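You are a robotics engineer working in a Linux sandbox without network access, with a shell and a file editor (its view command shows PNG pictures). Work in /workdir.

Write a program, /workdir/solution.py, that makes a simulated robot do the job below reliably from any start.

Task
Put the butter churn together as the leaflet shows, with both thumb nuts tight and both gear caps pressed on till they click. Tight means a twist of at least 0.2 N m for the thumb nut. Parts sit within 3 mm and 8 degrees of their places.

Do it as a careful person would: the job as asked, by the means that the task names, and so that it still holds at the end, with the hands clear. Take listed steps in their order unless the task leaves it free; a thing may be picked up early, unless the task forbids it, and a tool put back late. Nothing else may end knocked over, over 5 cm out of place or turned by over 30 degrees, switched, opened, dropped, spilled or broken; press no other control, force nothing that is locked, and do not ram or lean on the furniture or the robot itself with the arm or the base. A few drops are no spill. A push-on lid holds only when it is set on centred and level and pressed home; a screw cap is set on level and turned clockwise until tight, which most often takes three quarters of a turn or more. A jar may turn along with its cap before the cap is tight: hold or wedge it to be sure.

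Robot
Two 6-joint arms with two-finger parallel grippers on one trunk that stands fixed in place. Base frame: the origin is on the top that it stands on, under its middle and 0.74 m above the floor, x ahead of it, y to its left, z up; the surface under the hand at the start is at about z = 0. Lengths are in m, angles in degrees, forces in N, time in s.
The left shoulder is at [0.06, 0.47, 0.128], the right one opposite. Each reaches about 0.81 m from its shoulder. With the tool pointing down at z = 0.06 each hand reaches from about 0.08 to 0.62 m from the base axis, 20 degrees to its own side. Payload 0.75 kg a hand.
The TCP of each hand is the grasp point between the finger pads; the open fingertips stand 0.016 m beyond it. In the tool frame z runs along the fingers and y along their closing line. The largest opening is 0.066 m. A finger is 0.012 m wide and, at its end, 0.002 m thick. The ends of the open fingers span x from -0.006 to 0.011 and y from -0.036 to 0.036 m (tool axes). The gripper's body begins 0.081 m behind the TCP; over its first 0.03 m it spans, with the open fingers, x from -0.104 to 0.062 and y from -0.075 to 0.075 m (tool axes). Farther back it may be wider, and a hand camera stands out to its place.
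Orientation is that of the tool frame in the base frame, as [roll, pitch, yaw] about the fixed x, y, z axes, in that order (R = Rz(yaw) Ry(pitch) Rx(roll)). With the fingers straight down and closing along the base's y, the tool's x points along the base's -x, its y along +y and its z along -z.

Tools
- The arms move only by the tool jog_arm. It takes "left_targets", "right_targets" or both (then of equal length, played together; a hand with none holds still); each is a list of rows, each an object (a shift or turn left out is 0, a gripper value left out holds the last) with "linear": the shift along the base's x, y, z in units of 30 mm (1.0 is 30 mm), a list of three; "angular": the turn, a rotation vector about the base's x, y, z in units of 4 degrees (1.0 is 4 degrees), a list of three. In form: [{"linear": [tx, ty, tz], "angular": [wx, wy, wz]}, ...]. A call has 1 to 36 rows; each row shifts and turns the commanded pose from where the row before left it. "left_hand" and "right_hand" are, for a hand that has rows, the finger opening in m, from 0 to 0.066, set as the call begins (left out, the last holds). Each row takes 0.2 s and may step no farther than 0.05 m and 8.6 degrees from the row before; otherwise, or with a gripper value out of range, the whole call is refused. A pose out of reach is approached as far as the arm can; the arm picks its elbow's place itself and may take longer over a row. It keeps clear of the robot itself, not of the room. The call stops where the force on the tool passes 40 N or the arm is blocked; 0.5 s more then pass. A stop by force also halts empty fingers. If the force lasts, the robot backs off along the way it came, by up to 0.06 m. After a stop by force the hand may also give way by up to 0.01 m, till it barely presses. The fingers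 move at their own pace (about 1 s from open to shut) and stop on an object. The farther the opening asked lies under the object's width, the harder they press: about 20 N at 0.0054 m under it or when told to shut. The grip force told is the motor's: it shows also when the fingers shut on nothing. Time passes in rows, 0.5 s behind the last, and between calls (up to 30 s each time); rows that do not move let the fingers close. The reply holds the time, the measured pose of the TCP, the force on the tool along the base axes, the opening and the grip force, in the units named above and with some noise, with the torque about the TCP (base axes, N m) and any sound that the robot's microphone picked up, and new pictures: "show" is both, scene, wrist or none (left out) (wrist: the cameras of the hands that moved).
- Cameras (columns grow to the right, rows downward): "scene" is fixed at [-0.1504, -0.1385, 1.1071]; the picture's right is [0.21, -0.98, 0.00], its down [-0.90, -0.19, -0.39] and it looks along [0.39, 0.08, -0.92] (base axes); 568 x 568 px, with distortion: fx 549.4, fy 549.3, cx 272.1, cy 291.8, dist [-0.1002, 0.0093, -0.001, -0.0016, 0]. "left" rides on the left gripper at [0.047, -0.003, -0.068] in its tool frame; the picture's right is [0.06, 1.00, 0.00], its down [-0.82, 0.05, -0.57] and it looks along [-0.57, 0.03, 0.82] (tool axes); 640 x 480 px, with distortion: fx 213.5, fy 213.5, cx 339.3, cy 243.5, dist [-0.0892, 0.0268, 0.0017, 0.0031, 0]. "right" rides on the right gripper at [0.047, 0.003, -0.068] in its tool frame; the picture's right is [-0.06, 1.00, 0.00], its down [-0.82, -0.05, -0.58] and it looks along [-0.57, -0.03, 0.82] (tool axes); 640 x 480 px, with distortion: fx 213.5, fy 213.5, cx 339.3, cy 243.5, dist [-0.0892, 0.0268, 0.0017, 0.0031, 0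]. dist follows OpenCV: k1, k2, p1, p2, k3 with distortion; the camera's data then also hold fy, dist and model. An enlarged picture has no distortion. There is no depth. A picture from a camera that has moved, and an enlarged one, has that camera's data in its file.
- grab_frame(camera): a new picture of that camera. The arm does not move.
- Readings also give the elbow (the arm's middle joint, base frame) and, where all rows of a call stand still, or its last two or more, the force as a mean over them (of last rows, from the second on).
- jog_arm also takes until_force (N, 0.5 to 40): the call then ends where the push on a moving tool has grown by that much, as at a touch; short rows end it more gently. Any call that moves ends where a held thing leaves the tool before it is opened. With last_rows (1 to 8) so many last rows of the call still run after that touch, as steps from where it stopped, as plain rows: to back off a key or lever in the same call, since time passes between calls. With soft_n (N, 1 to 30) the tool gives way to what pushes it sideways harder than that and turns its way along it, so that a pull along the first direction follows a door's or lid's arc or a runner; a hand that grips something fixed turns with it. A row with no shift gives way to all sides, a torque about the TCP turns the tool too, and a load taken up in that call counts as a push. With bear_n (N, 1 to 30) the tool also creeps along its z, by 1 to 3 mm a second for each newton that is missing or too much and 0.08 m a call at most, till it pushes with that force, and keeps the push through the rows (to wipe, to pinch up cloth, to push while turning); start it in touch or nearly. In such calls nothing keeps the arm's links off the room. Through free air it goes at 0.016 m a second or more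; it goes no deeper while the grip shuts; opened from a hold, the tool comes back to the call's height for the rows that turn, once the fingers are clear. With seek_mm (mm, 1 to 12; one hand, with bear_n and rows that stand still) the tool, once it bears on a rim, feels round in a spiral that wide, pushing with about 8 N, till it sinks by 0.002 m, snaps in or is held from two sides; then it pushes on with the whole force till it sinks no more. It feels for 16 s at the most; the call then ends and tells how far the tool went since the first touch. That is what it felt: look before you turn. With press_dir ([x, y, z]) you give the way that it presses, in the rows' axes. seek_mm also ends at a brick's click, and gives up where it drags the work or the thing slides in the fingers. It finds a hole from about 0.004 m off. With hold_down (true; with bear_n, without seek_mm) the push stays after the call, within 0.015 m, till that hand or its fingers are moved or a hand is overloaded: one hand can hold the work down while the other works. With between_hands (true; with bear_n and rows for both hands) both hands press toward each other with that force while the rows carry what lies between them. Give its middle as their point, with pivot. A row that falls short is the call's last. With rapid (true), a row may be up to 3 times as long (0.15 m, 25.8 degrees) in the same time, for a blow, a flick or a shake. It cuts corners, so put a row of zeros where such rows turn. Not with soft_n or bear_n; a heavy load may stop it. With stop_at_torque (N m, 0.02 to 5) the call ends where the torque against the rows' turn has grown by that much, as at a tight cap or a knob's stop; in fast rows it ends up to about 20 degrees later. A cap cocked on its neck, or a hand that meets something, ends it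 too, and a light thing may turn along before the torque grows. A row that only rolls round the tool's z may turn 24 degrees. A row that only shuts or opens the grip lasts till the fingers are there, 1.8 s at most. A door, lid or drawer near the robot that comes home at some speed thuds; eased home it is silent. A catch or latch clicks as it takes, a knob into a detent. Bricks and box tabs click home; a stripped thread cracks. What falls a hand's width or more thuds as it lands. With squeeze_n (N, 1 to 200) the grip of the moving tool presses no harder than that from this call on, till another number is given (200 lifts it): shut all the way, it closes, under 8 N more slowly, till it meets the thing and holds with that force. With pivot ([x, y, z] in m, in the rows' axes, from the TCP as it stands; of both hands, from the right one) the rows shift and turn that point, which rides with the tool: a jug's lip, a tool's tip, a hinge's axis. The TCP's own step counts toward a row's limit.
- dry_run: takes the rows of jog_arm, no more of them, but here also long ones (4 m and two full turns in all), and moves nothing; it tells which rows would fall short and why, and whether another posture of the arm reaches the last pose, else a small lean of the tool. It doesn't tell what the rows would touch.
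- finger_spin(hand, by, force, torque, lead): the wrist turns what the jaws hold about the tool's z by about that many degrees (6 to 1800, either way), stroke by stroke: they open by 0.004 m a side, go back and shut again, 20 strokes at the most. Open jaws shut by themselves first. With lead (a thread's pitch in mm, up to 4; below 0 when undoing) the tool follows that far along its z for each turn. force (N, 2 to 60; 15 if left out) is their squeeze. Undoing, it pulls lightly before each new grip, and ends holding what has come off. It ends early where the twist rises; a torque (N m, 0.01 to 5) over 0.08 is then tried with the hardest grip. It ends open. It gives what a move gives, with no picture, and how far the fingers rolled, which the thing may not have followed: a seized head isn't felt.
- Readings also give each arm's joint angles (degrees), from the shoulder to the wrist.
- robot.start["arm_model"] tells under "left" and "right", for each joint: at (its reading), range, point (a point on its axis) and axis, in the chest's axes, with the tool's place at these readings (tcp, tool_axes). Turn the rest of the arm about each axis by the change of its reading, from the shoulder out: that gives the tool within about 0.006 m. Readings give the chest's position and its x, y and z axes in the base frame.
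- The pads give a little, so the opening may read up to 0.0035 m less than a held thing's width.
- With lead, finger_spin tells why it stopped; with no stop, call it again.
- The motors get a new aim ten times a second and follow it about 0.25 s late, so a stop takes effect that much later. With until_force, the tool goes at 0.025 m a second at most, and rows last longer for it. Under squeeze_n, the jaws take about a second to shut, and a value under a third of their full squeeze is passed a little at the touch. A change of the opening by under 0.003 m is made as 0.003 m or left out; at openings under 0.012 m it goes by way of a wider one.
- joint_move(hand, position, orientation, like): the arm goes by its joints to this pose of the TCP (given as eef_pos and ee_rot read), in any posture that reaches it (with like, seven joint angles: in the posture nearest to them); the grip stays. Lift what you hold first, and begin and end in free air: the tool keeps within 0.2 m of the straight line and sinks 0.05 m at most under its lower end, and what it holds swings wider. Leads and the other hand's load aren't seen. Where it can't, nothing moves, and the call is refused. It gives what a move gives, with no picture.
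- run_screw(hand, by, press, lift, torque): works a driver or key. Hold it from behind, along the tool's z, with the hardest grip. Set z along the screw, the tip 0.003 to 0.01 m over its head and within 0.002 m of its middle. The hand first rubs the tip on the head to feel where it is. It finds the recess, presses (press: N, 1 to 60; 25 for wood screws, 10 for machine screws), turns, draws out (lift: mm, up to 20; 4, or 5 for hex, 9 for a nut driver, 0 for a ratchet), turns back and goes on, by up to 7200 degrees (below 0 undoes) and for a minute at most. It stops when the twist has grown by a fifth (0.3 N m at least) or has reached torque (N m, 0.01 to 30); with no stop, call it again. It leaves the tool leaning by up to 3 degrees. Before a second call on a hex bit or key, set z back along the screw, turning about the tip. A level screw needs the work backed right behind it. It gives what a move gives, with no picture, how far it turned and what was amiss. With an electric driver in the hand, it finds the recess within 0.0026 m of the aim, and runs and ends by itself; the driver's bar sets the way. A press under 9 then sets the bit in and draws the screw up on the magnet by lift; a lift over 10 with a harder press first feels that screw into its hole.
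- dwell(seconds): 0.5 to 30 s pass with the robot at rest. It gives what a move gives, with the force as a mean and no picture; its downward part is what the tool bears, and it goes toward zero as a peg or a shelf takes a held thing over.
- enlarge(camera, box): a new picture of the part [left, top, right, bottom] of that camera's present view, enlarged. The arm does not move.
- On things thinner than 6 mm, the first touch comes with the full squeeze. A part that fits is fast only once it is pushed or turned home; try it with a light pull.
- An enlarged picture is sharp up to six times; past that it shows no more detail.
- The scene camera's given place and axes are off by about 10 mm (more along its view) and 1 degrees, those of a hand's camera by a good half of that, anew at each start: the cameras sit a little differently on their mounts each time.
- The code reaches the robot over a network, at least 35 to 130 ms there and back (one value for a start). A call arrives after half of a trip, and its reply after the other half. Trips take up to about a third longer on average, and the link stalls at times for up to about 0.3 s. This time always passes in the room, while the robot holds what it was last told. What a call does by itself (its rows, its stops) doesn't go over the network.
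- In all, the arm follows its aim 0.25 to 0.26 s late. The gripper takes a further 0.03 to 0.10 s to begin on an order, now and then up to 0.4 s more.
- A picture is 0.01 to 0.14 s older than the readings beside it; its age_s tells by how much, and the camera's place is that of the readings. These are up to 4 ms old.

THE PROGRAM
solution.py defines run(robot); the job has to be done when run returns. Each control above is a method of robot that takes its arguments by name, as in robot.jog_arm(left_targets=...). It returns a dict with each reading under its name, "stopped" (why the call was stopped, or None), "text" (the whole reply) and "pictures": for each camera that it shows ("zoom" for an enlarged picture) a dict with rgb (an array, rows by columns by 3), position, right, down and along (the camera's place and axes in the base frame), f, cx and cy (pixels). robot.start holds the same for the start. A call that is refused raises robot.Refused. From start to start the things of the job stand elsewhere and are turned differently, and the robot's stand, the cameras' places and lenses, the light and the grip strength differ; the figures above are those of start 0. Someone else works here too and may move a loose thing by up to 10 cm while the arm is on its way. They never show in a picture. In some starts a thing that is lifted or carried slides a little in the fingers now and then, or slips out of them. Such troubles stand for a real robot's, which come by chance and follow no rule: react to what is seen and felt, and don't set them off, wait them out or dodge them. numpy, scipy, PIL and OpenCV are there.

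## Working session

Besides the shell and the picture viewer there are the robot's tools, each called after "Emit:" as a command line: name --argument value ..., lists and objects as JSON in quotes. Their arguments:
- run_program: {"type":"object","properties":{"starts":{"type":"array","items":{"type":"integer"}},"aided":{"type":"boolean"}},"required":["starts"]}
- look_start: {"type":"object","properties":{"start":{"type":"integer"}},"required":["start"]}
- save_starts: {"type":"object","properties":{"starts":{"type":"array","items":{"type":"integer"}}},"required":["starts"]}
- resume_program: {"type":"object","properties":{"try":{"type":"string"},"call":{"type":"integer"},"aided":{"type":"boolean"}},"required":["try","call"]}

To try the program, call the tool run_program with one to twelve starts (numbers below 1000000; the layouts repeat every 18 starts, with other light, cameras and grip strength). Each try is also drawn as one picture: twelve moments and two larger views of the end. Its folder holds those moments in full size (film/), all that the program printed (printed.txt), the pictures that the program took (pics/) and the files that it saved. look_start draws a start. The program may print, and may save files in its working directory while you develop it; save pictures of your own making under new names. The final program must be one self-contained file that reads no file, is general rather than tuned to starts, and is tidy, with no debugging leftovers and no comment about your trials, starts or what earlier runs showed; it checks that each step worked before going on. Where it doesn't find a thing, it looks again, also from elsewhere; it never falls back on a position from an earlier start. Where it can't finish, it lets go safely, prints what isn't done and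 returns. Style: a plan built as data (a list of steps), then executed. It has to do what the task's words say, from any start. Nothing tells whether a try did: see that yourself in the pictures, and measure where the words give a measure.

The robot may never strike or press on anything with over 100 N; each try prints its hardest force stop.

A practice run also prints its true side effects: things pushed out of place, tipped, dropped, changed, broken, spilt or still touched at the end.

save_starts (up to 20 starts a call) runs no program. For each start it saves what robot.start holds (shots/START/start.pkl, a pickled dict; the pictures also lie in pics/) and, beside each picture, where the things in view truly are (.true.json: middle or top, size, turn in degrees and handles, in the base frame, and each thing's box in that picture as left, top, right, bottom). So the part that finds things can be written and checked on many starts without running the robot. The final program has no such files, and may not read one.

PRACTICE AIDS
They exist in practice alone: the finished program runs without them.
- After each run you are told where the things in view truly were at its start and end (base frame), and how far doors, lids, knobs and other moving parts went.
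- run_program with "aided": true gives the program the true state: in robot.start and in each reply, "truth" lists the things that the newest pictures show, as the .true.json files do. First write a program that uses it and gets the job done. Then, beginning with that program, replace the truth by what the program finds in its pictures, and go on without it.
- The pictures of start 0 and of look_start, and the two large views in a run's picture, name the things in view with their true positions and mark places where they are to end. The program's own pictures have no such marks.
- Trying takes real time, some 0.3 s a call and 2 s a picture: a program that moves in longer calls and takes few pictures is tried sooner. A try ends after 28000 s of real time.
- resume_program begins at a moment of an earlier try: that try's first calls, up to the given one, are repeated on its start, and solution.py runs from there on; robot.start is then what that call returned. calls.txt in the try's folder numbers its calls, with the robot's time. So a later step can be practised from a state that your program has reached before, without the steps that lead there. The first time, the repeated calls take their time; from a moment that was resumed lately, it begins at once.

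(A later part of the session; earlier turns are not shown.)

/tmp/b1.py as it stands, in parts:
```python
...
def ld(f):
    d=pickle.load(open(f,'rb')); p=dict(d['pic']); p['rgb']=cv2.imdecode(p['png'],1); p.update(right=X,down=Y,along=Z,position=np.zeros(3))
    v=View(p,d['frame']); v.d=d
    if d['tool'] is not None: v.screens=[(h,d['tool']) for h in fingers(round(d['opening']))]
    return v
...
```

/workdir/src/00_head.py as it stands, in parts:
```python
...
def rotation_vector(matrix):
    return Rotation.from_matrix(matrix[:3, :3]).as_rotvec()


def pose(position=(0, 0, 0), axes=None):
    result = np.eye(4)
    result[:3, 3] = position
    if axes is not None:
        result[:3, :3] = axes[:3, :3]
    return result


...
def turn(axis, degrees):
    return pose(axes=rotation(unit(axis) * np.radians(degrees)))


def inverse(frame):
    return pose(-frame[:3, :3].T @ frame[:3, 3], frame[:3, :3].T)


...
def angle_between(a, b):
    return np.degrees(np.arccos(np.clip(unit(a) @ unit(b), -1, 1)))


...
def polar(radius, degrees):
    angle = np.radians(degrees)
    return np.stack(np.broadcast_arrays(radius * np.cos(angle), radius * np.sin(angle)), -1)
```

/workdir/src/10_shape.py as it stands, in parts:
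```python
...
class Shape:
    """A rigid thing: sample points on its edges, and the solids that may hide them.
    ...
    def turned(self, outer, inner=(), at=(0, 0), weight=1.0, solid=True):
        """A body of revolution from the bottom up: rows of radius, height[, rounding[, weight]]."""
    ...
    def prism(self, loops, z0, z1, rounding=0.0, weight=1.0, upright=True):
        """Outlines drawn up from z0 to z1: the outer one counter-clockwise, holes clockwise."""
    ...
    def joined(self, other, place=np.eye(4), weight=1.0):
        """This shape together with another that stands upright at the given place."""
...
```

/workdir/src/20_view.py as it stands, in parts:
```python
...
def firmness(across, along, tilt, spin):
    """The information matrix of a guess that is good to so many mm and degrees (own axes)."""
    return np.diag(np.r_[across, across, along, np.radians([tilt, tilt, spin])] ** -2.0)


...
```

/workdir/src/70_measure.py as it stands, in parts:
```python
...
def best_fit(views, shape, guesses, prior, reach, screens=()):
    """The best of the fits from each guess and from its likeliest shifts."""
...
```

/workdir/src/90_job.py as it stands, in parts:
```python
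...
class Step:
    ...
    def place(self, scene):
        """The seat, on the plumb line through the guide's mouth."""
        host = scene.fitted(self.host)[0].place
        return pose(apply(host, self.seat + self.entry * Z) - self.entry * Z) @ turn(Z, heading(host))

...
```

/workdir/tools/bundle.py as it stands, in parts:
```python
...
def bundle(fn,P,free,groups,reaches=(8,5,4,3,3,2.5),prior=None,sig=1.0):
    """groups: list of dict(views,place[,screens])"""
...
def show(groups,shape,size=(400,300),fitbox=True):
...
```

```bash
cd /workdir && cat dev/harness.py dev/watch.py dev/common.py dev/e4.py dev/e5.py tools/build.py tools/lib.py tools/b1.py tools/bundle.py tools/raw.py tools/mont.py tools/plans.py tools/fake.py
```

```text
import pickle, os, sys, time
np.set_printoptions(precision=2,suppress=True,linewidth=200)
START=int(os.getcwd().split('start')[-1].split('_')[0]) if 'start' in os.getcwd() else -1
DEG=np.array([1,1,1,57.3,57.3,57.3])
class Dev: calls=0; clock=0; n=0; truth={}; shots=[]; base=0
_log=open('log.txt','w',buffering=1) if START>=0 else sys.stdout
def log(*a): print(f'[{Dev.calls} {Dev.clock:.0f}s]',*a,file=_log)
class Proxy:
    def __init__(s,robot): s.r=robot; s.start=robot.start; s.Refused=robot.Refused; s.seen(robot.start)
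    def seen(s,r):
        if 'clock' in r: Dev.clock=r['clock']
        if r.get('truth'): Dev.truth=r['truth']
    def __getattr__(s,name):
        def call(**k):
            Dev.calls+=1; r=getattr(s.r,name)(**k); s.seen(r)
            extra=[l for l in r['text'].split('\n') if not l.startswith(('clock','left_','right_','chest','truth')) and 'allow a turn' not in l and l]
            if r['stopped'] or (extra and name not in ('enlarge','grab_frame','dry_run')): log('  >>',name,r['stopped'],' | '.join(extra)[:400])
            return r
        return call
def draw(view,items,screens=(),k=1):
    im=np.ascontiguousarray(view.rgb[...,::-1]).copy()
    for j,(shape,place) in enumerate(items):
        t=Trace(view,shape,place,screens,limit=400)
        for p,c in zip(t.pixels,t.contour): cv2.circle(im,tuple((p*16).astype(int).tolist()),14,[(0,255,0),(255,0,255),(255,255,0)][j%3] if c else (0,255,255),-1,cv2.LINE_AA,4)
    return im
def snap(tag,view,items=(),screens=()):
    if START<0: return
    os.makedirs('dbg',exist_ok=True); Dev.n+=1; im=draw(view,items,screens); name=f'{Dev.n:03d}_{Dev.calls}_{tag}'.replace(' ','-')
    cv2.putText(im,name,(3,18),0,0.6,(0,0,0),3); cv2.putText(im,name,(3,18),0,0.6,(255,255,255),1); cv2.imwrite(f'dbg/{name}.jpg',im)
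    pic=dict(png=cv2.imencode('.png',view.rgb)[1],f=view.focal[0],fy=view.focal[1],cx=view.centre[0],cy=view.centre[1],dist=view.distortion)
    arm=getattr(view,'arm',None)
    pickle.dump(dict(tag=tag,pic=pic,frame=view.frame,tool=getattr(view,'tool',None),opening=arm.opening if arm else None,places=[p for _,p in items]),open(f'dbg/{name}.pkl','wb'))
def scene_snap(robot,tag,point,radius=60):
    v=View(robot.start['pictures']['scene']) if 'scene' in robot.start.get('pictures',{}) else View(robot.grab_frame(camera='scene')['pictures']['scene'])
    c=v.project(point); h=max(radius*v.scale(point),45); c=np.clip(c,h,567-h)
    snap(tag,View(robot.enlarge(camera='scene',box=np.r_[c-h,c+h].astype(int).tolist())['pictures']['zoom']))
KINDS={k.name:k for k in list(globals().values()) if isinstance(k,Kind)}
class Packer(pickle.Pickler):
    def persistent_id(s,o):
        if isinstance(o,Kind): return 'K'+o.name
        if isinstance(o,Proxy): return 'R'
        if isinstance(o,type) and o.__name__ in globals() and globals()[o.__name__] is o and o.__module__==Thing.__module__: return 'C'+o.__name__
def checkpoint(scene,tag):
    for a in scene.arms: a.reply={k:v for k,v in a.reply.items() if k!='pictures'}
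    Packer(open(f'state_{tag}.pkl','wb')).dump((scene,Dev.calls)); log('CHECKPOINT',tag,'call',Dev.calls)
def restore(robot,path):
    class U(pickle.Unpickler):
        def persistent_load(s,k): return robot if k=='R' else KINDS[k[1:]] if k[0]=='K' else globals()[k[1:]]
    scene,Dev.calls=U(open(path,'rb')).load(); return scene
NAMES={'dasher shaft':SHAFT,'churn paddle':PADDLE,'paddle spacer':SPACER,'churn lid':LID,'thumb nut':NUT,'shaft bushing':BUSHING,'crank wheel':WHEEL,'small gear':GEAR,'gear cap':CAP}
def true_place(t): return shift(*(1e3*np.array(t['centre'][:2])),1e3*t['foot_top_z'][0])@turn(Z,t['yaw'])
def _wrap(name,after):
    f=globals()[name]
    def g(*a,**k):
        t=time.process_time(); r=f(*a,**k); after(r,time.process_time()-t,*a,**k); return r
    globals()[name]=g
def _nm(shape): return next((k.name for k in KINDS.values() if k.shape is shape),'churn')
def _bf(r,t,views,shape,guesses,prior,reach,screens=()):
    who=sys._getframe(2).f_code.co_name.replace('measure_','')
    log(f'fit {who} {_nm(shape)} s={r.score:.2f} n={r.count:.0f} d=',difference(guesses[0],r.place)*DEG,'at',r.place[:3,3].round(1),f'tilt {angle_between(r.place[:3,2],Z):.1f} {t:.1f}s')
    for v in views: snap(f'{who} {_nm(shape)}',v,[(shape,r.place)],screens)
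_wrap('best_fit',_bf)
def state(arm,goal): return 'off',(arm.tool[:3,3]-goal[:3,3]).round(1),'F',arm.force,'rot',(np.degrees(rotation_vector(arm.tool[:3,:3]@goal[:3,:3].T))).round(1),'open %.1f'%arm.opening
def way_text(w,thing):
    if w.arm is None: return 'none'
    t=thing.place@inverse(w.grip); e=w.end@inverse(w.grip)
    return f'{w.arm.name} cost {w.cost:.1f} jaws {w.jaws:.0f} pick az {heading(t@turn(Y,180)):.0f} slant {slant(t):.0f} slack {w.arm.slack(t):.0f} | end az {heading(e@turn(Y,180)):.0f} slant {slant(e):.0f} slack {w.arm.slack(e):.0f} at {w.end[:3,3].round()}'

def _meth(cls,name,after):
    f=getattr(cls,name)
    def g(s,*a,**k):
        n=Dev.calls; r=f(s,*a,**k); after(s,r,Dev.calls-n,*a,**k); return r
    setattr(cls,name,g)
_meth(Descent,'approach',lambda s,r,n,h,w: log(f'approach {h:.1f} in {n}:',*state(s.arm,s.goal)))
_meth(Descent,'sink',lambda s,r,n,h,*a,**k: log(f'sink {h:.1f} {r} in {n}:',*state(s.arm,s.goal),'behind %.1f'%s.behind))
_meth(Descent,'step',lambda s,r,n,d,*a: getattr(Dev,'verbose',0) and log(f'     {d:.1f}',*state(s.arm,s.goal),'behind %.1f'%s.behind))
def survey(scene):
    views=[]
    for a in scene.arms: park(scene,a)
    for a,s in zip(scene.arms,(1,-1)):
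        f=locate_camera(a); log('fingers',f.score)
        for i,(x,y,az) in enumerate([(300,480,0),(170,330,0),(330,290,45),(350,100,-10),(200,90,-50),(250,260,-80)]):
            scene.travel(a,upright((x,y*s,255),az*s)); v=a.picture(); v.cover(fingers(66),v.tool); v.screens=[]; views.append(v)
        park(scene,a)
    scene.boards,score=calibrate(scene.arms,views); log('calib',score,[a.offsets for a in scene.arms])
    return views
def truth_things(scene,T):
    for t in T:
        if t['name']=='churn stand': scene.things.insert(0,Thing(STAND,true_place(t),fitted=True))
        if t['name'] in NAMES: scene.things.append(Thing(NAMES[t['name']],true_place(t)))
        if t['name']=='churn leaflet': scene.leaflet=true_place(t)@turn(Z,90)@shift(-96)
def aided_scene(robot):
    scene=Scene(robot); survey(scene); truth_things(scene,robot.start['truth']); return scene
def azi(arm,p): d=p-arm.linkage.shoulder; return np.degrees(np.arctan2(d[1],d[0]))
def other(scene,arm): return [a for a in scene.arms if a is not arm][0]
def observe(scene,arm,p):
    o=other(scene,arm); az=azi(o,p); az-=np.sign(az)*20; scene.travel(o,upright((*(p[:2]+polar(-165,az)),165),az,45)); return o
def watch(o,p,tag,r=25): snap('obs '+tag,o.picture(np.array(p),r))
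def fetch(scene,step,thing):
    for _ in range(3):
        seat=step.place(scene); t=time.process_time(); way,direct=Planner(scene,thing).plan(seat,lambda g:step.ends(seat,g))
        log('WAY',thing.kind.name,direct,way_text(way,thing),'%.1fs'%(time.process_time()-t))
        park(scene,other(scene,way.arm)); take(scene,thing,way)
        if direct: return way.arm
        set_down(scene,way.arm,way.end)
def loose(scene,kind): return [t for t in scene.things if t.kind is kind and not t.fitted]
def run(robot):
    robot=Proxy(robot); scene=restore(robot,f'/workdir/runs/011_start{START}/state_z58.pkl'); L,R=scene.arms
    for t in scene.things: t.misses={}; t.fitted=t.kind in (SHAFT,PADDLE,SPACER)
    scene.things.insert(0,Thing(STAND,shift(*scene.stand[:2,3])@turn(Z,heading(scene.stand)),fitted=True)); del scene.stand
    sh=scene.fitted(SHAFT)[0]; sh.place=shift(*scene.things[0].place[:2,3],26)@turn(Z,heading(sh.place))
    for t,z in zip(scene.fitted(PADDLE)+scene.fitted(SPACER),(24,60,46)): t.place=sh.place@shift(z=z)
    park(scene,L)
    step=PLAN[4]; th=loose(scene,LID)[0]; arm=fetch(scene,step,th); goal,drop=bring(scene,arm,step)
    o=observe(scene,arm,goal[:3,3]); c=step.place(scene)[:3,3]; watch(o,c+30*Z,'lid hover',80)
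    for h in (27,21,15,8,3,-2): lower(arm,goal,h); 
    watch(o,c+10*Z,'lid down',80); measure_load(arm); let_go(arm,45); th.fitted=True; watch(o,c+10*Z,'lid free',80); checkpoint(scene,'lid')
    for i in (6,5):
        step=PLAN[i]; th=loose(scene,NUT)[0]; arm=fetch(scene,step,th); goal,drop=bring(scene,arm,step); c=step.place(scene)[:3,3]
        o=observe(scene,arm,c); watch(o,c+20*Z,'nut hover')
        lower(arm,goal,0,2,4); watch(o,c+20*Z,'nut touch'); checkpoint(scene,f'nut{i}')
        for k in range(8):
            arm.note(robot.finger_spin(hand=arm.name,by=720,lead=1.0,torque=0.3)); log('spun',*state(arm,goal),'az',heading(arm.tool@turn(Y,180))); watch(o,c+15*Z,'nut spun'); arm.aim=arm.reading
            if 'twist' in arm.reply['text'] and 'rose' in arm.reply['text']: break
        th.place=step.place(scene); th.grip=arm.load=None; th.fitted=True; arm.grip(45); arm.go(shift(z=50)@arm.tool); checkpoint(scene,f'nut{i}done')
def run(robot):
    robot=Proxy(robot); scene=restore(robot,f'/workdir/runs/012_start{START}/state_lid.pkl'); L,R=scene.arms
    lid=scene.fitted(LID)[0]; park(scene,L); park(scene,R)
    rng=np.random.default_rng(0); out=[]
    while len(out)<150:
        p=np.r_[R.linkage.shoulder[:2]+polar(rng.uniform(110,330),rng.uniform(-70,100)),rng.choice([20,30,60,120,200])]; t=upright(p,rng.uniform(-180,180),rng.choice([0,0,10,20,30,40,50,-20,-40]))
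        a=R.linkage.angles(t)
        if R.linkage.slack(a)<3: continue
        a0=R.linkage.angles(R.reading); ps=[R.reading]+[R.linkage.tool(a0+(a-a0)*k/6) for k in range(1,7)]
        rows=[{"linear":(s[:3]/30).tolist(),"angular":(np.degrees(s[3:])/4).tolist()} for s in [change(*q) for q in zip(ps,ps[1:])]]
        out.append((t,robot.dry_run(right_targets=rows)['text']))
    pickle.dump(out,open('dry.pkl','wb'))
    th=loose(scene,NUT)[1]; step=PLAN[6]; Dev.verbose=1
    arm=fetch(scene,step,th); checkpoint(scene,'held'); D,drop=bring(scene,arm,step); c=step.place(scene)[:3,3]
    o=observe(scene,arm,c); watch(o,c+25*Z,'nut hover',20); checkpoint(scene,'hover')
    D.sink(0,2); watch(o,c+20*Z,'nut touch',20); D.ease(); checkpoint(scene,f'touch')
    for k in range(6):
        arm.note(robot.finger_spin(hand=arm.name,by=720,lead=1.0,torque=0.3)); log('spun',*state(arm,D.goal)); watch(o,c+15*Z,'nut spun',20)
import sys,glob
parts=[open(f).read() for f in sorted(glob.glob('/workdir/src/*.py'))]
for f in sys.argv[1:]: parts.append('\n\n'+open(f).read())
open('/workdir/solution.py','w').write(''.join(parts))
compile(''.join(parts),'solution.py','exec'); print('built',sum(p.count('\n') for p in parts),'lines')
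import glob, pickle, sys, json, os
sys.path.insert(0,'/workdir/tools')
from plot import *
for f in sorted(glob.glob('/workdir/src/*.py')): exec(compile(open(f).read(),f,'exec'))
np.set_printoptions(precision=2,suppress=True,linewidth=200)
def draw(view,items,screens=(),im=None,k=1):
    if im is None: im=cv2.resize(view.rgb[...,::-1].copy(),None,fx=k,fy=k,interpolation=cv2.INTER_CUBIC)
    for j,(shape,place) in enumerate(items):
        t=Trace(view,shape,place,screens,limit=3000)
        for p,w,c in zip(t.pixels,t.weight,t.contour):
            cv2.circle(im,tuple(((p+0.5)*k*16-8).astype(int).tolist()),14,[(0,255,0),(255,0,255),(255,255,0)][j%3] if c else (0,255,255),-1,cv2.LINE_AA,4)
    return im
def label(im,s): cv2.putText(im,s,(3,14),0,0.5,(0,0,0),3); cv2.putText(im,s,(3,14),0,0.5,(255,255,255),1); return im
def crop(im,c,w,h,out=None):
    u,v=int(c[0]-w/2),int(c[1]-h/2); M=np.float32([[1,0,-u],[0,1,-v]]); im=cv2.warpAffine(im,M,(int(w),int(h)))
    return im if out is None else cv2.resize(im,out,interpolation=cv2.INTER_AREA if out[0]<w else cv2.INTER_CUBIC)
exec(open('/workdir/tools/bundle.py').read())
def ld(f):
    d=pickle.load(open(f,'rb')); p=dict(d['pic']); p['rgb']=cv2.imdecode(p['png'],1); p.update(right=X,down=Y,along=Z,position=np.zeros(3))
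    v=View(p,d['frame']); v.d=d
    if d['tool'] is not None: v.screens=[(h,d['tool']) for h in fingers(round(d['opening']))]
    return v
def stand(l=200,w=140,h=16,f=2.5,jr=60,jt=122,ji=57,br=12,b0=22,bt=47,bb=4.6,bc=2.5,e=78,fr=9,ft=19,pr=5.5,pt=122,sr=3,st=144):
    sh=Shape(5).prism([rectangle(l,w)],0,h,f)
    sh.turned([(jr,h),(jr,jt)],[(ji,h+4),(ji,jt)],solid=False)
    sh=sh.joined(Shape(2).turned([(br,b0),(br,bt,.5)],[(bb,b0),(bb,bt-bc),(bb+bc,bt)]))
    for s in (1,-1): sh=sh.joined(Shape(2.5).turned([(fr,h),(fr,ft),(pr,ft),(pr,pt),(sr,pt),(sr,st,1)],at=(s*e,0)))
    return sh
if __name__=='__main__':
    G=[]
    for s in (12,5):
        fs=sorted(glob.glob(f'runs/011_start{s}/dbg/*.pkl'))
        for idx in ([0,1,2,3,15,18,19],[4,5,6,7,13,14]):
            vs=[ld(fs[i]) for i in idx]; p=vs[0].d['places'][0].copy(); p=shift(*p[:2,3])@turn(Z,heading(p)); G.append(dict(views=vs,place=p,anchor=p,prior=firmness(10,1,.7,3)))
    import inspect
    P={k:v.default for k,v in inspect.signature(stand).parameters.items()}
    P=bundle(stand,P,['h','jr','jt','ji','br','b0','bt','bb','bc','e','fr','ft','pr','pt','sr'],G,reaches=(14,10,8,5,4,3,3),sig=2)
    for g in G: print(difference(g['anchor'],g['place'])*[1,1,1,57.3,57.3,57.3])
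    ims=show([dict(views=[G[0]['views'][i] for i in (1,3,4,6)],place=G[0]['place']),dict(views=[G[2]['views'][i] for i in (2,6)],place=G[2]['place'])],stand(**P),(640,480),False)
    cv2.imwrite('/tmp/m.png',np.vstack([np.hstack(ims[:3]),np.hstack(ims[3:])]))
exec(open('/workdir/tools/lib.py').read())
from scipy.spatial import cKDTree
def bundle(fn,P,free,groups,reaches=(8,5,4,3,3,2.5),prior=None,sig=1.0):
    """groups: list of dict(views,place[,screens])"""
    P=dict(P); P0=dict(P); prior=firmness(30,30,10,10) if prior is None else prior
    for reach in reaches:
      for rep in range(2):
        sh=fn(**P); alts=[fn(**{**P,k:P[k]+0.002}) for k in free]; n=len(free); G=len(groups)
        H=np.zeros((n+6*G,)*2); b=np.zeros(n+6*G); res=[]
        for gi,g in enumerate(groups):
            for v in g['views']:
                t=Trace(v,sh,g['place'],g.get('screens',()),limit=3000)
                if len(t.points)<3: continue
                t.search(reach); gaps,trust,best=t.pulls(g['place'],reach*0.35); Jp=t.jacobian(g['place'])
                eye=apply(inverse(g['place']),v.eye); J=np.zeros((len(gaps),n+6*G)); J[:,n+6*gi:n+6*gi+6]=Jp
                for k,a in enumerate(alts):
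                    pts=a.outline(eye)[0]; d,i=cKDTree(pts).query(t.points); J[:,k]=np.where(d<0.02,np.sum((pts[i]-t.points)*Jp[:,:3],1)/0.002,0)
                w=t.weight*trust/(reach*0.35)**2/4; H+=(J.T*w)@J; b+=(J.T*w)@gaps; res+=list(gaps[best>0.3]); g['score']=t.weight@best/t.weight.sum()
            s=slice(n+6*gi,n+6*gi+6); H[s,s]+=g.get('prior',prior)
            if 'anchor' in g: b[s]+=g.get('prior',prior)@difference(g['place'],g['anchor'])
        for k,key in enumerate(free): H[k,k]+=sig**-2; b[k]+=(P0[key]-P[key])*sig**-2*0.3
        x=np.linalg.solve(H,b)
        for k,key in enumerate(free): P[key]+=x[k]
        for gi,g in enumerate(groups): g['place']=moved(g['place'],x[n+6*gi:n+6*gi+6])
    sd=np.sqrt(np.diag(np.linalg.inv(H)))
    print(' '.join(f'{k}={P[k]:.2f}({sd[i]:.2f})' for i,k in enumerate(free)),'| rms %.2f'%np.std(res),'scores',np.array([g['score'] for g in groups]))
    return P
def init(D,idx,shape,place,reach=25,spins=(0,),prior=None):
    views=[View(D[i]['pic']) for i in idx]; best=None; prior=firmness(10,10,4,5) if prior is None else prior
    for sp in spins:
        for s,p in slide(views[0],shape,place@turn(Z,sp),reach,keep=3):
            f=fit(views[:1],shape,p,prior,(14,10,7,4))
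            if len(views)>1: f=fit(views,shape,f.place,prior,(14,10,7,4))
            if best is None or f.score>best.score: best=f
    return dict(views=views,place=best.place,idx=idx,start=place)
def show(groups,shape,size=(400,300),fitbox=True):
    out=[]
    for g in groups:
        for v in g['views']:
            im=draw(v,[(shape,g['place'])],k=2); px=Trace(v,shape,g['place']).pixels
            if len(px) and fitbox:
                lo,hi=px.min(0),px.max(0); h=min(max((hi-lo)[1],(hi-lo)[0]*0.75)*1.15+10,480); im=crop(im,lo+hi,h*2/0.75,h*2,size)
            else: im=cv2.resize(im,size,interpolation=cv2.INTER_AREA)
            out.append(im)
    return out
import sys,pickle,cv2,numpy as np
out=sys.argv[1]; cols=int(sys.argv[2]); sc=float(sys.argv[3])
ims=[]
for f in sys.argv[4:]:
    im=cv2.imdecode(pickle.load(open(f,'rb'))['pic']['png'],1)[...,::-1].copy(); im=cv2.resize(im,(int(640*sc),int(480*sc)),interpolation=cv2.INTER_AREA); cv2.putText(im,f.split('/')[-1][:-4],(3,14),0,0.5,(255,255,255),1); ims.append(im)
while len(ims)%cols: ims.append(ims[0]*0)
cv2.imwrite(out,np.vstack([np.hstack(ims[i:i+cols]) for i in range(0,len(ims),cols)]))
import sys
from PIL import Image
out=sys.argv[1]; cols=int(sys.argv[2]); sc=float(sys.argv[3]); fs=sys.argv[4:]
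ims=[Image.open(f).convert('RGB') for f in fs]
ims=[i.resize((int(i.width*sc),int(i.height*sc)),Image.LANCZOS) for i in ims]
w=max(i.width for i in ims); h=max(i.height for i in ims)
W=Image.new('RGB',(w*cols,h*((len(ims)+cols-1)//cols)))
for j,i in enumerate(ims): W.paste(i,(w*(j%cols),h*(j//cols)))
W.save(out)
# offline: what the planner does in each layout (truth places, nominal arms)
exec(open('/workdir/tools/lib.py').read())
import time
exec(open('/workdir/dev/harness.py').read()); exec(open('/workdir/dev/watch.py').read()); exec(open('/workdir/dev/common.py').read())
class R: pass
def layout(s):
    r=R(); r.start=pickle.load(open(f'/workdir/shots/{s}/start.pkl','rb')); T=json.load(open(f'/workdir/shots/{s}/pics/000_scene.true.json')); T=T if isinstance(T,list) else T['things']
    scene=Scene(r); truth_things(scene,T); scene.boards={t['name']:true_place(t) for t in T if t['name'] in BOARDS}
    for t in scene.things:
        if t.kind not in (STAND,SHAFT): t.place[2,3]=scene.ground(t.place[None,:3,3])[0]
    return scene
if __name__=='__main__':
  for s in map(int,sys.argv[1:]):
    scene=layout(s); print('layout',s,scene.things[0].place[:2,3])
    for step in PLAN:
        th=loose(scene,step.kind)[0]
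        for _ in range(3):
            seat=step.place(scene); t=time.process_time()
            try: way,direct=Planner(scene,th).plan(seat,lambda g:step.ends(seat,g))
            except Setback as e: print('  !!',e); way=Way(end=seat); break
            print('  ',th.kind.name[-6:].ljust(6),th.place[:2,3].round(),'' if direct else 'FERRY',way_text(way,th),'%.1fs'%(time.process_time()-t))
            th.place=way.end
            if direct: break
        th.place=pose(seat[:3,3],way.end); th.fitted=True
# crude fake robot to catch exceptions before a real run
import pickle,sys,numpy as np,importlib.util,os
from scipy.spatial.transform import Rotation as Ro
class Fake:
    class Refused(Exception): pass
        D=pickle.load(open(path,'rb')); s.start=D['start']; s.D=D; s.st={k:v for k,v in s.start.items()}; s.n=0
        s.mount={n:np.linalg.inv(s.T(n))@s.C(s.start['pictures'][n]) for n in ('left','right')}; s.i={'left':0,'right':0}
    def T(s,n): T=np.eye(4); T[:3,3]=s.st[n+'_eef_pos']; T[:3,:3]=Ro.from_euler('xyz',s.st[n+'_ee_rot'],degrees=True).as_matrix(); return T
    def C(s,p): T=np.eye(4); T[:3,3]=p['position']; T[:3,:3]=np.c_[p['right'],p['down'],p['along']]; return T
    def rep(s,**k): s.n+=1; return {**s.st,'text':'','stopped':None,'pictures':{},**k}
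    def jog_arm(s,**k):
        for n in ('left','right'):
            T=s.T(n)
            for r in k.get(n+'_targets',[]):
                assert np.linalg.norm(r['linear'])*30<=50 and np.linalg.norm(r['angular'])*4<=8.6,r
                T[:3,3]+=np.array(r['linear'])*.03; T[:3,:3]=Ro.from_rotvec(np.radians(r['angular'])*4).as_matrix()@T[:3,:3]
            s.st[n+'_eef_pos']=list(T[:3,3]); s.st[n+'_ee_rot']=list(Ro.from_matrix(T[:3,:3]).as_euler('xyz',degrees=True))
            if n+'_hand' in k: s.st[n+'_opening']=k[n+'_hand']
        return s.rep()
    def pic(s,n,p):
        if n=='scene': return s.start['pictures']['scene']
        C=s.T(n)@s.mount[n]; return {**p,'position':C[:3,3],'right':C[:3,0],'down':C[:3,1],'along':C[:3,2]}
    def grab_frame(s,camera):
        if camera=='scene': return s.rep(pictures={camera:s.pic(camera,None)})
        L=[d for d in s.D['out'] if d['hand']==camera and d['tag']=='raw']; p=L[s.i[camera]%6]['pic']; s.i[camera]+=1
        return s.rep(pictures={camera:p if s.i[camera]<=6 else s.pic(camera,p)})
    def enlarge(s,camera,box): return s.rep(pictures={'zoom':s.pic(camera,[d for d in s.D['out'] if d['hand']==camera.replace('scene','left') and d['tag']=='finger'][0]['pic'])})
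    def dry_run(s,**k): return s.rep(text='every row is in reach')
    def __getattr__(s,n): return lambda **k: s.rep()
os.makedirs('/tmp/fake_start0',exist_ok=True); os.chdir('/tmp/fake_start0')
spec=importlib.util.spec_from_file_location('sol','/workdir/solution.py'); m=importlib.util.module_from_spec(spec); sys.modules['sol']=m; spec.loader.exec_module(m)
r=Fake(f'/workdir/runs/009_start{sys.argv[1] if len(sys.argv)>1 else 0}/survey.pkl'); m.run(r); print('calls',r.n)
```

View /workdir/start0/pics/000_scene.png

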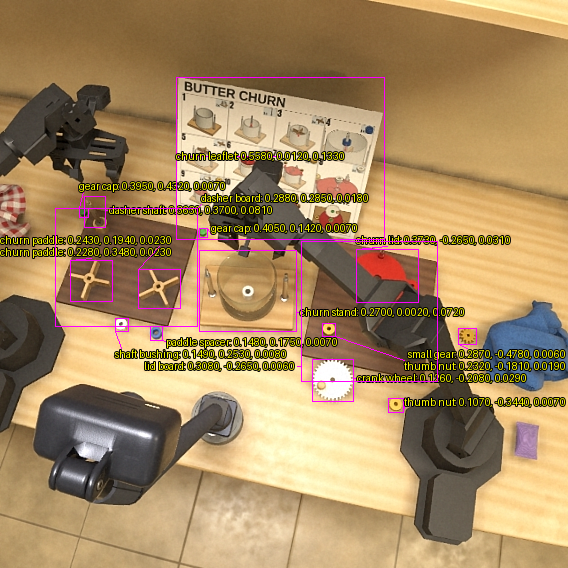

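```bash
cd /workdir && ls runs/014_start12/dbg runs/012_start12/dbg | head -150; cat runs/014_start12/log.txt | head -120
```

```text
runs/012_start12/dbg:
001_231_loose-lid.jpg
001_231_loose-lid.pkl
002_231_loose-lid.jpg
002_231_loose-lid.pkl
003_241_load-lid.jpg
003_241_load-lid.pkl
004_244_load-lid.jpg
004_244_load-lid.pkl
005_248_churn-churn.jpg
005_248_churn-churn.pkl
006_248_churn-churn.jpg
006_248_churn-churn.pkl
007_250_load-lid.jpg
007_250_load-lid.pkl
008_254_obs-lid-hover.jpg
008_254_obs-lid-hover.pkl
009_283_obs-lid-down.jpg
009_283_obs-lid-down.pkl
010_284_load-lid.jpg
010_284_load-lid.pkl
011_287_obs-lid-free.jpg
011_287_obs-lid-free.pkl
012_293_loose-thumb-nut.jpg
012_293_loose-thumb-nut.pkl
013_293_loose-thumb-nut.jpg
013_293_loose-thumb-nut.pkl
014_300_load-thumb-nut.jpg
014_300_load-thumb-nut.pkl

runs/014_start12/dbg:
001_444_loose-thumb-nut.jpg
001_444_loose-thumb-nut.pkl
002_444_loose-thumb-nut.jpg
002_444_loose-thumb-nut.pkl
003_455_load-thumb-nut.jpg
003_455_load-thumb-nut.pkl
004_458_load-thumb-nut.jpg
004_458_load-thumb-nut.pkl
005_462_churn-churn.jpg
005_462_churn-churn.pkl
006_462_churn-churn.jpg
006_462_churn-churn.pkl
007_464_load-thumb-nut.jpg
007_464_load-thumb-nut.pkl
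008_473_obs-nut-hover.jpg
008_473_obs-nut-hover.pkl
009_477_obs-nut-touch.jpg
009_477_obs-nut-touch.pkl
010_480_obs-nut-spun.jpg
010_480_obs-nut-spun.pkl
011_482_obs-nut-spun.jpg
011_482_obs-nut-spun.pkl
012_484_obs-nut-spun.jpg
012_484_obs-nut-spun.pkl
013_486_obs-nut-spun.jpg
013_486_obs-nut-spun.pkl
014_488_obs-nut-spun.jpg
014_488_obs-nut-spun.pkl
015_490_obs-nut-spun.jpg
015_490_obs-nut-spun.pkl
[439 294s] WAY thumb nut True right cost 7.9 jaws 42 pick az 48 slant 0 slack 37 | end az 134 slant 0 slack 29 at [273. -70. 126.] 0.7s
[444 309s] fit loose thumb nut s=0.45 n=164 d= [-2.77 -4.98  1.09  0.53  0.1   0.75] at [ 260.6 -316.1   13.1] tilt 0.5 0.1s
[446 312s]      7.8 off [-0.9  1.1 28.9] F [-0.4  1.2  0.3] rot [ 0.4 -0.4 -0.4] open 42.9 behind 0.0
[447 313s]      10.0 off [ 0.4  1.7 19.7] F [0.  1.7 1.2] rot [ 0.3 -0.3 -0.2] open 42.9 behind 0.7
[448 314s]      1.9 off [ 0.2  0.9 17.9] F [ 1.1 -0.3  1.1] rot [ 0.2 -0.2 -0.2] open 42.9 behind 0.8
[449 315s]      2.6 off [ 0.4  0.6 15. ] F [-0.3  0.6  1.8] rot [0.  0.1 0.4] open 42.9 behind 0.6
[449 315s] approach 14.0 in 4: off [ 0.4  0.6 15. ] F [-0.3  0.6  1.8] rot [0.  0.1 0.4] open 42.9
[450 316s]      6.0 off [-0.   0.2  9.1] F [0.2 0.6 0.5] rot [-0.1  0.3  0.4] open 42.9 behind 0.0
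[451 316s]      6.0 off [-1.2 -0.8  3.7] F [-0.3  0.   0.4] rot [-0.2  0.3  0.3] open 42.9 behind 0.7
[452 317s]      3.9 off [ 0.1 -0.4 -0.3] F [ 0.3 -0.1  1.8] rot [ 0.1  0.  -0.1] open 42.9 behind 0.5
[452 317s] sink 0.3 True in 3: off [ 0.1 -0.4 -0.3] F [ 0.3 -0.1  1.8] rot [ 0.1  0.  -0.1] open 42.9 behind 0.4
[455 320s] fit load thumb nut s=0.54 n=80 d= [ 0.2  -1.08  0.64 -1.19 -1.08  1.5 ] at [ 262.  -316.7   13.3] tilt 1.1 0.0s
[456 322s] CHECKPOINT held call 456
[458 326s] fit load thumb nut s=0.45 n=81 d= [ 0.66 -1.19 -1.17 -1.65 -1.1   1.1 ] at [276.6 -65.3 163.6] tilt 3.5 0.0s
[462 330s] fit churn churn s=0.30 n=767 d= [ 0.11 -0.09 -0.01 -0.78  0.7   0.82] at [273.5   7.3  -0.3] tilt 1.1 0.4s
[464 333s] fit load thumb nut s=0.46 n=81 d= [ 0.   -0.08 -0.12 -0.27  0.    0.14] at [268.1 -70.7 170.6] tilt 2.8 0.0s
[465 334s]      8.1 off [-4.2  0.6 36.9] F [-2.1 -2.8 -2.4] rot [1.1 1.  0.4] open 25.5 behind 0.0
[466 334s]      5.4 off [ 0.3  1.7 34.9] F [ 0.9  0.1 -0.2] rot [1.3 0.1 0.4] open 25.5 behind 3.4
[467 335s]      4.7 off [ 0.9  0.2 31.2] F [0.1 0.6 0.3] rot [ 0.8 -0.1  0.1] open 25.5 behind 4.4
[468 336s]      3.5 off [ 1.4 -0.9 28.3] F [1.  0.9 0.4] rot [ 0.4 -0.2 -0.3] open 25.5 behind 5.0
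[469 337s]      2.5 off [ 1.1 -1.4 23. ] F [-1.  -1.5  0. ] rot [-0.4  0.1 -0.4] open 25.5 behind 2.2
[470 338s]      0.7 off [ 1.5 -0.1 21.8] F [0.2 1.  0.7] rot [-0.   0.  -0.2] open 25.5 behind 1.7
[471 338s]      0.3 off [ 0.3  0.1 20.9] F [0.4 1.5 0.7] rot [-0.2  0.1 -0.1] open 25.5 behind 1.2
[471 338s] approach 20.8 in 7: off [ 0.3  0.1 20.9] F [0.4 1.5 0.7] rot [-0.2  0.1 -0.1] open 25.5
[473 344s] CHECKPOINT hover call 473
[474 345s]      2.0 off [-0.1  0.6 20. ] F [0.5 0.4 4. ] rot [-0.2  0.  -0. ] open 25.5 behind 1.1
[475 346s]      2.0 off [ 0.3  0.4 19.5] F [1.5 0.6 7.6] rot [ 0.  -0.2 -0. ] open 25.3 behind 2.4
[476 346s]      2.0 off [ 0.4  0.3 19.3] F [ 1.7  1.  10. ] rot [ 0.1 -0.3  0. ] open 25.3 behind 4.0
[476 346s] sink 0.0 False in 3: off [ 0.4  0.3 19.3] F [ 1.7  1.  10. ] rot [ 0.1 -0.3  0. ] open 25.3 behind 3.6
[478 347s] CHECKPOINT touch call 478
[479 370s]   >> finger_spin the grip shut on nothing heard: thud | fingers rolled: 220.0 | strokes: 2 | stopped: the grip shut on nothing
[479 370s] spun off [-0.7  1.  18.1] F [-0.2  0.1  0.6] rot [  1.5  -1.5 -39.4] open 0.0
[481 372s]   >> finger_spin the jaws are shut, and hold nothing fingers rolled: 0.0 | strokes: 0 | stopped: the jaws are shut, and hold nothing
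[481 372s] spun off [-0.8  0.9 18. ] F [0.  0.2 0.9] rot [  1.5  -1.5 -39.4] open 0.0
[483 374s]   >> finger_spin the jaws are shut, and hold nothing fingers rolled: 0.0 | strokes: 0 | stopped: the jaws are shut, and hold nothing
[483 374s] spun off [-0.8  0.8 17.8] F [ 0.3  0.3 -0.6] rot [  1.4  -1.4 -39.4] open 0.0
[485 376s]   >> finger_spin the jaws are shut, and hold nothing fingers rolled: 0.0 | strokes: 0 | stopped: the jaws are shut, and hold nothing
[485 376s] spun off [-0.8  0.7 17.6] F [ 0.7  1.  -0.3] rot [  1.3  -1.4 -39.4] open 0.0
[487 378s]   >> finger_spin the jaws are shut, and hold nothing fingers rolled: 0.0 | strokes: 0 | stopped: the jaws are shut, and hold nothing
[487 378s] spun off [-0.9  0.7 17.5] F [-0.6  1.   0. ] rot [  1.3  -1.4 -39.4] open 0.0
[489 380s]   >> finger_spin the jaws are shut, and hold nothing fingers rolled: 0.0 | strokes: 0 | stopped: the jaws are shut, and hold nothing
[489 380s] spun off [-1.   0.7 17.2] F [ 0.8  0.1 -1. ] rot [  1.3  -1.4 -39.4] open 0.0
```

```bash
cd /workdir && python3 tools/raw.py /tmp/m.png 3 0.8 runs/014_start12/dbg/00[1-9]*.pkl
```

```text
(no output)
```

View /tmp/m.png

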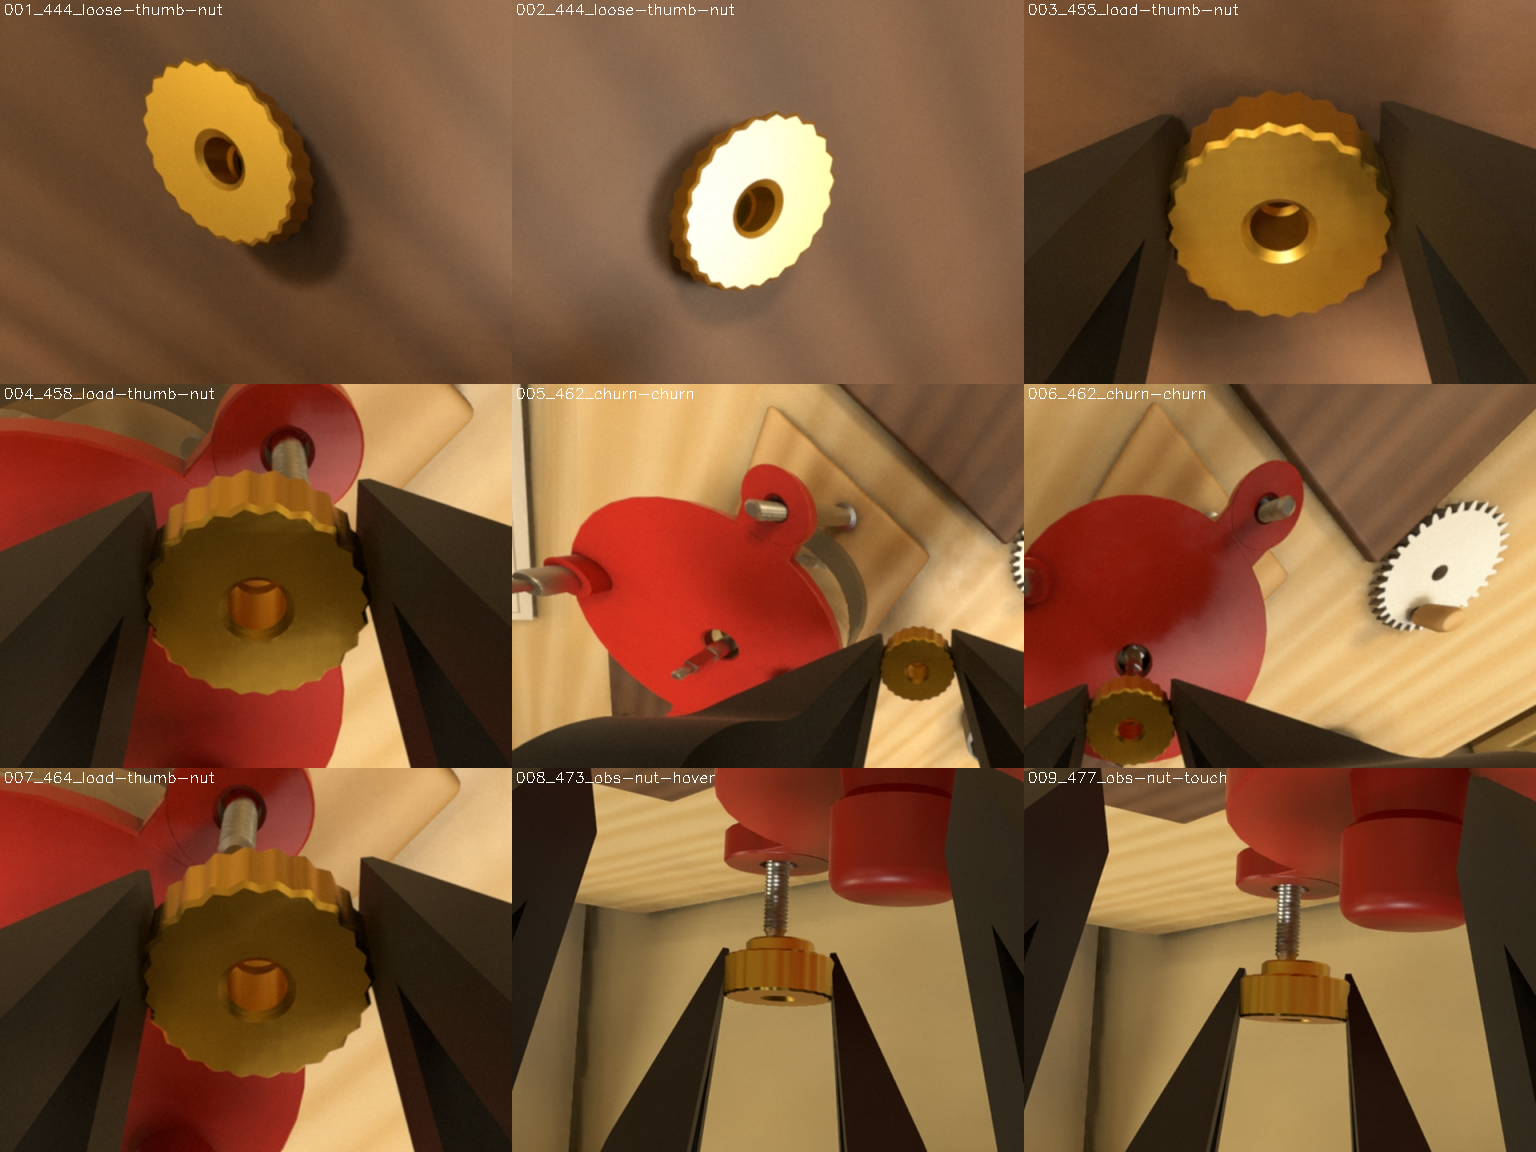

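```bash
cd /workdir && cat > /tmp/n1.py <<'EOF'
src=open('/workdir/tools/b1.py').read().split("if __name__")[0]; exec(src)
def nut(ro=13.55,ri=12.7,z0=4,z1=13.3,c=0.6,br=8,bore=3.5,cs=1.0,h=14):
    fl=lambda d: polar(np.tile([ro-d,ri-d],24),np.arange(48)*7.5)
    s=Shape(1.5).prism([fl(0),polar(bore,-np.arange(24)*15)],z0,z1,upright=False,weight=0.7)
    s.edges=s.edges[np.hypot(*s.edges[:,:2].T)>6]
    t=Shape(1.5).prism([fl(c)],z1,h,upright=False); t.edges=t.edges[t.edges[:,2]>h-0.1]; t.prisms=[]
    s=s.joined(t).turned([(bore+cs+1,h-cs,0,0),(bore+cs+1,h,0,0)],[(bore,h-cs-0.01,0,0),(bore,h-cs),(bore+cs,h)],solid=False)
    s.edges=s.edges[np.hypot(*s.edges[:,:2].T)>1]
    return s.turned([(br,0,0.5),(br,z0,0,0)],[(bore,0,0,0),(bore,z0,0,0)])
fs=sorted(glob.glob('runs/014_start12/dbg/*.pkl')); V=[ld(f) for f in fs[:9]]
f2=sorted(glob.glob('runs/012_start12/dbg/*.pkl')); W=[ld(f) for f in f2[11:14]]
G=[dict(views=V[:2],place=V[0].d['places'][0]),dict(views=W[:2],place=W[0].d['places'][0])]
for v in (V[2],V[3],V[6],W[2]): G.append(dict(views=[v],place=v.d['places'][0]))
import inspect
P={k:v.default for k,v in inspect.signature(nut).parameters.items()}
for v in V[7:9]:
    p=V[6].d['places'][0].copy(); p[2,3]=147; v.screens=[]
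    p=pose(p[:3,3])
    best=best_fit([v],nut(),[p@turn(Z,k) for k in (0,5,10)],firmness(10,10,4,8),15); G.append(dict(views=[v],place=best.place)); print(best.place[:3,3],best.score)
P=bundle(nut,P,['ro','ri','z0','z1','c','br','bore','cs'],G,reaches=(10,8,5,4,3,3),sig=1)
for g in G: print(g['place'][:3,3],angle_between(g['place'][:3,2],Z), (inverse(g['views'][0].d['tool'])@g['place'])[:3,3], np.degrees(rotation_vector(inverse(g['views'][0].d['tool'])@g['place']@turn(Z,0)))*0+angle_between((inverse(g['views'][0].d['tool'])@g['place'])[:3,2],-Z))
ims=show(G,nut(**P),(400,300)); ims+= [ims[0]*0]*(-len(ims)%4)
cv2.imwrite('/tmp/m.png',np.vstack([np.hstack(ims[i:i+4]) for i in range(0,len(ims),4)]))
EOF
python3 /tmp/n1.py
```

```text
[276.03 -69.8  147.33] 0.5897712998394472
[278.94 -72.18 145.65] 0.6962636204996842
ro=13.60(0.73) ri=12.75(0.68) z0=4.26(0.11) z1=13.37(0.05) c=0.52(0.03) br=8.57(0.17) bore=3.44(0.03) cs=1.02(0.04) | rms 0.65 scores [0.53 0.32 0.74 0.66 0.67 0.73 0.64 0.63]
[ 260.67 -316.     12.93] 0.32591673466760707 [ 56.91 -50.6   52.11] [0.73 0.73 0.73]
[ 233.85 -386.03   12.87] 0.44906439704859824 [17.89 72.09 50.01] [1.02 1.02 1.02]
[ 261.82 -316.84   13.23] 0.4551109556947353 [-1.08  0.01 18.04] [0.55 0.55 0.55]
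[277.59 -66.25 164.62] 0.8856197111320828 [-1.33 -0.07 18.07] [0.53 0.53 0.53]
[269.11 -71.74 171.75] 1.1940792058578265 [-1.33 -0.1  18.12] [0.6 0.6 0.6]
[ 233.31 -384.57   13.15] 0.2897814127846698 [ 0.    0.16 18.71] [1.26 1.26 1.26]
[278.3  -72.32 147.06] 4.466106480961257 [-99.64  -0.74 134.65] [41.34 41.34 41.34]
[282.89 -75.93 144.73] 4.729868957081194 [-103.2     0.17  139.72] [50.43 50.43 50.43]
```

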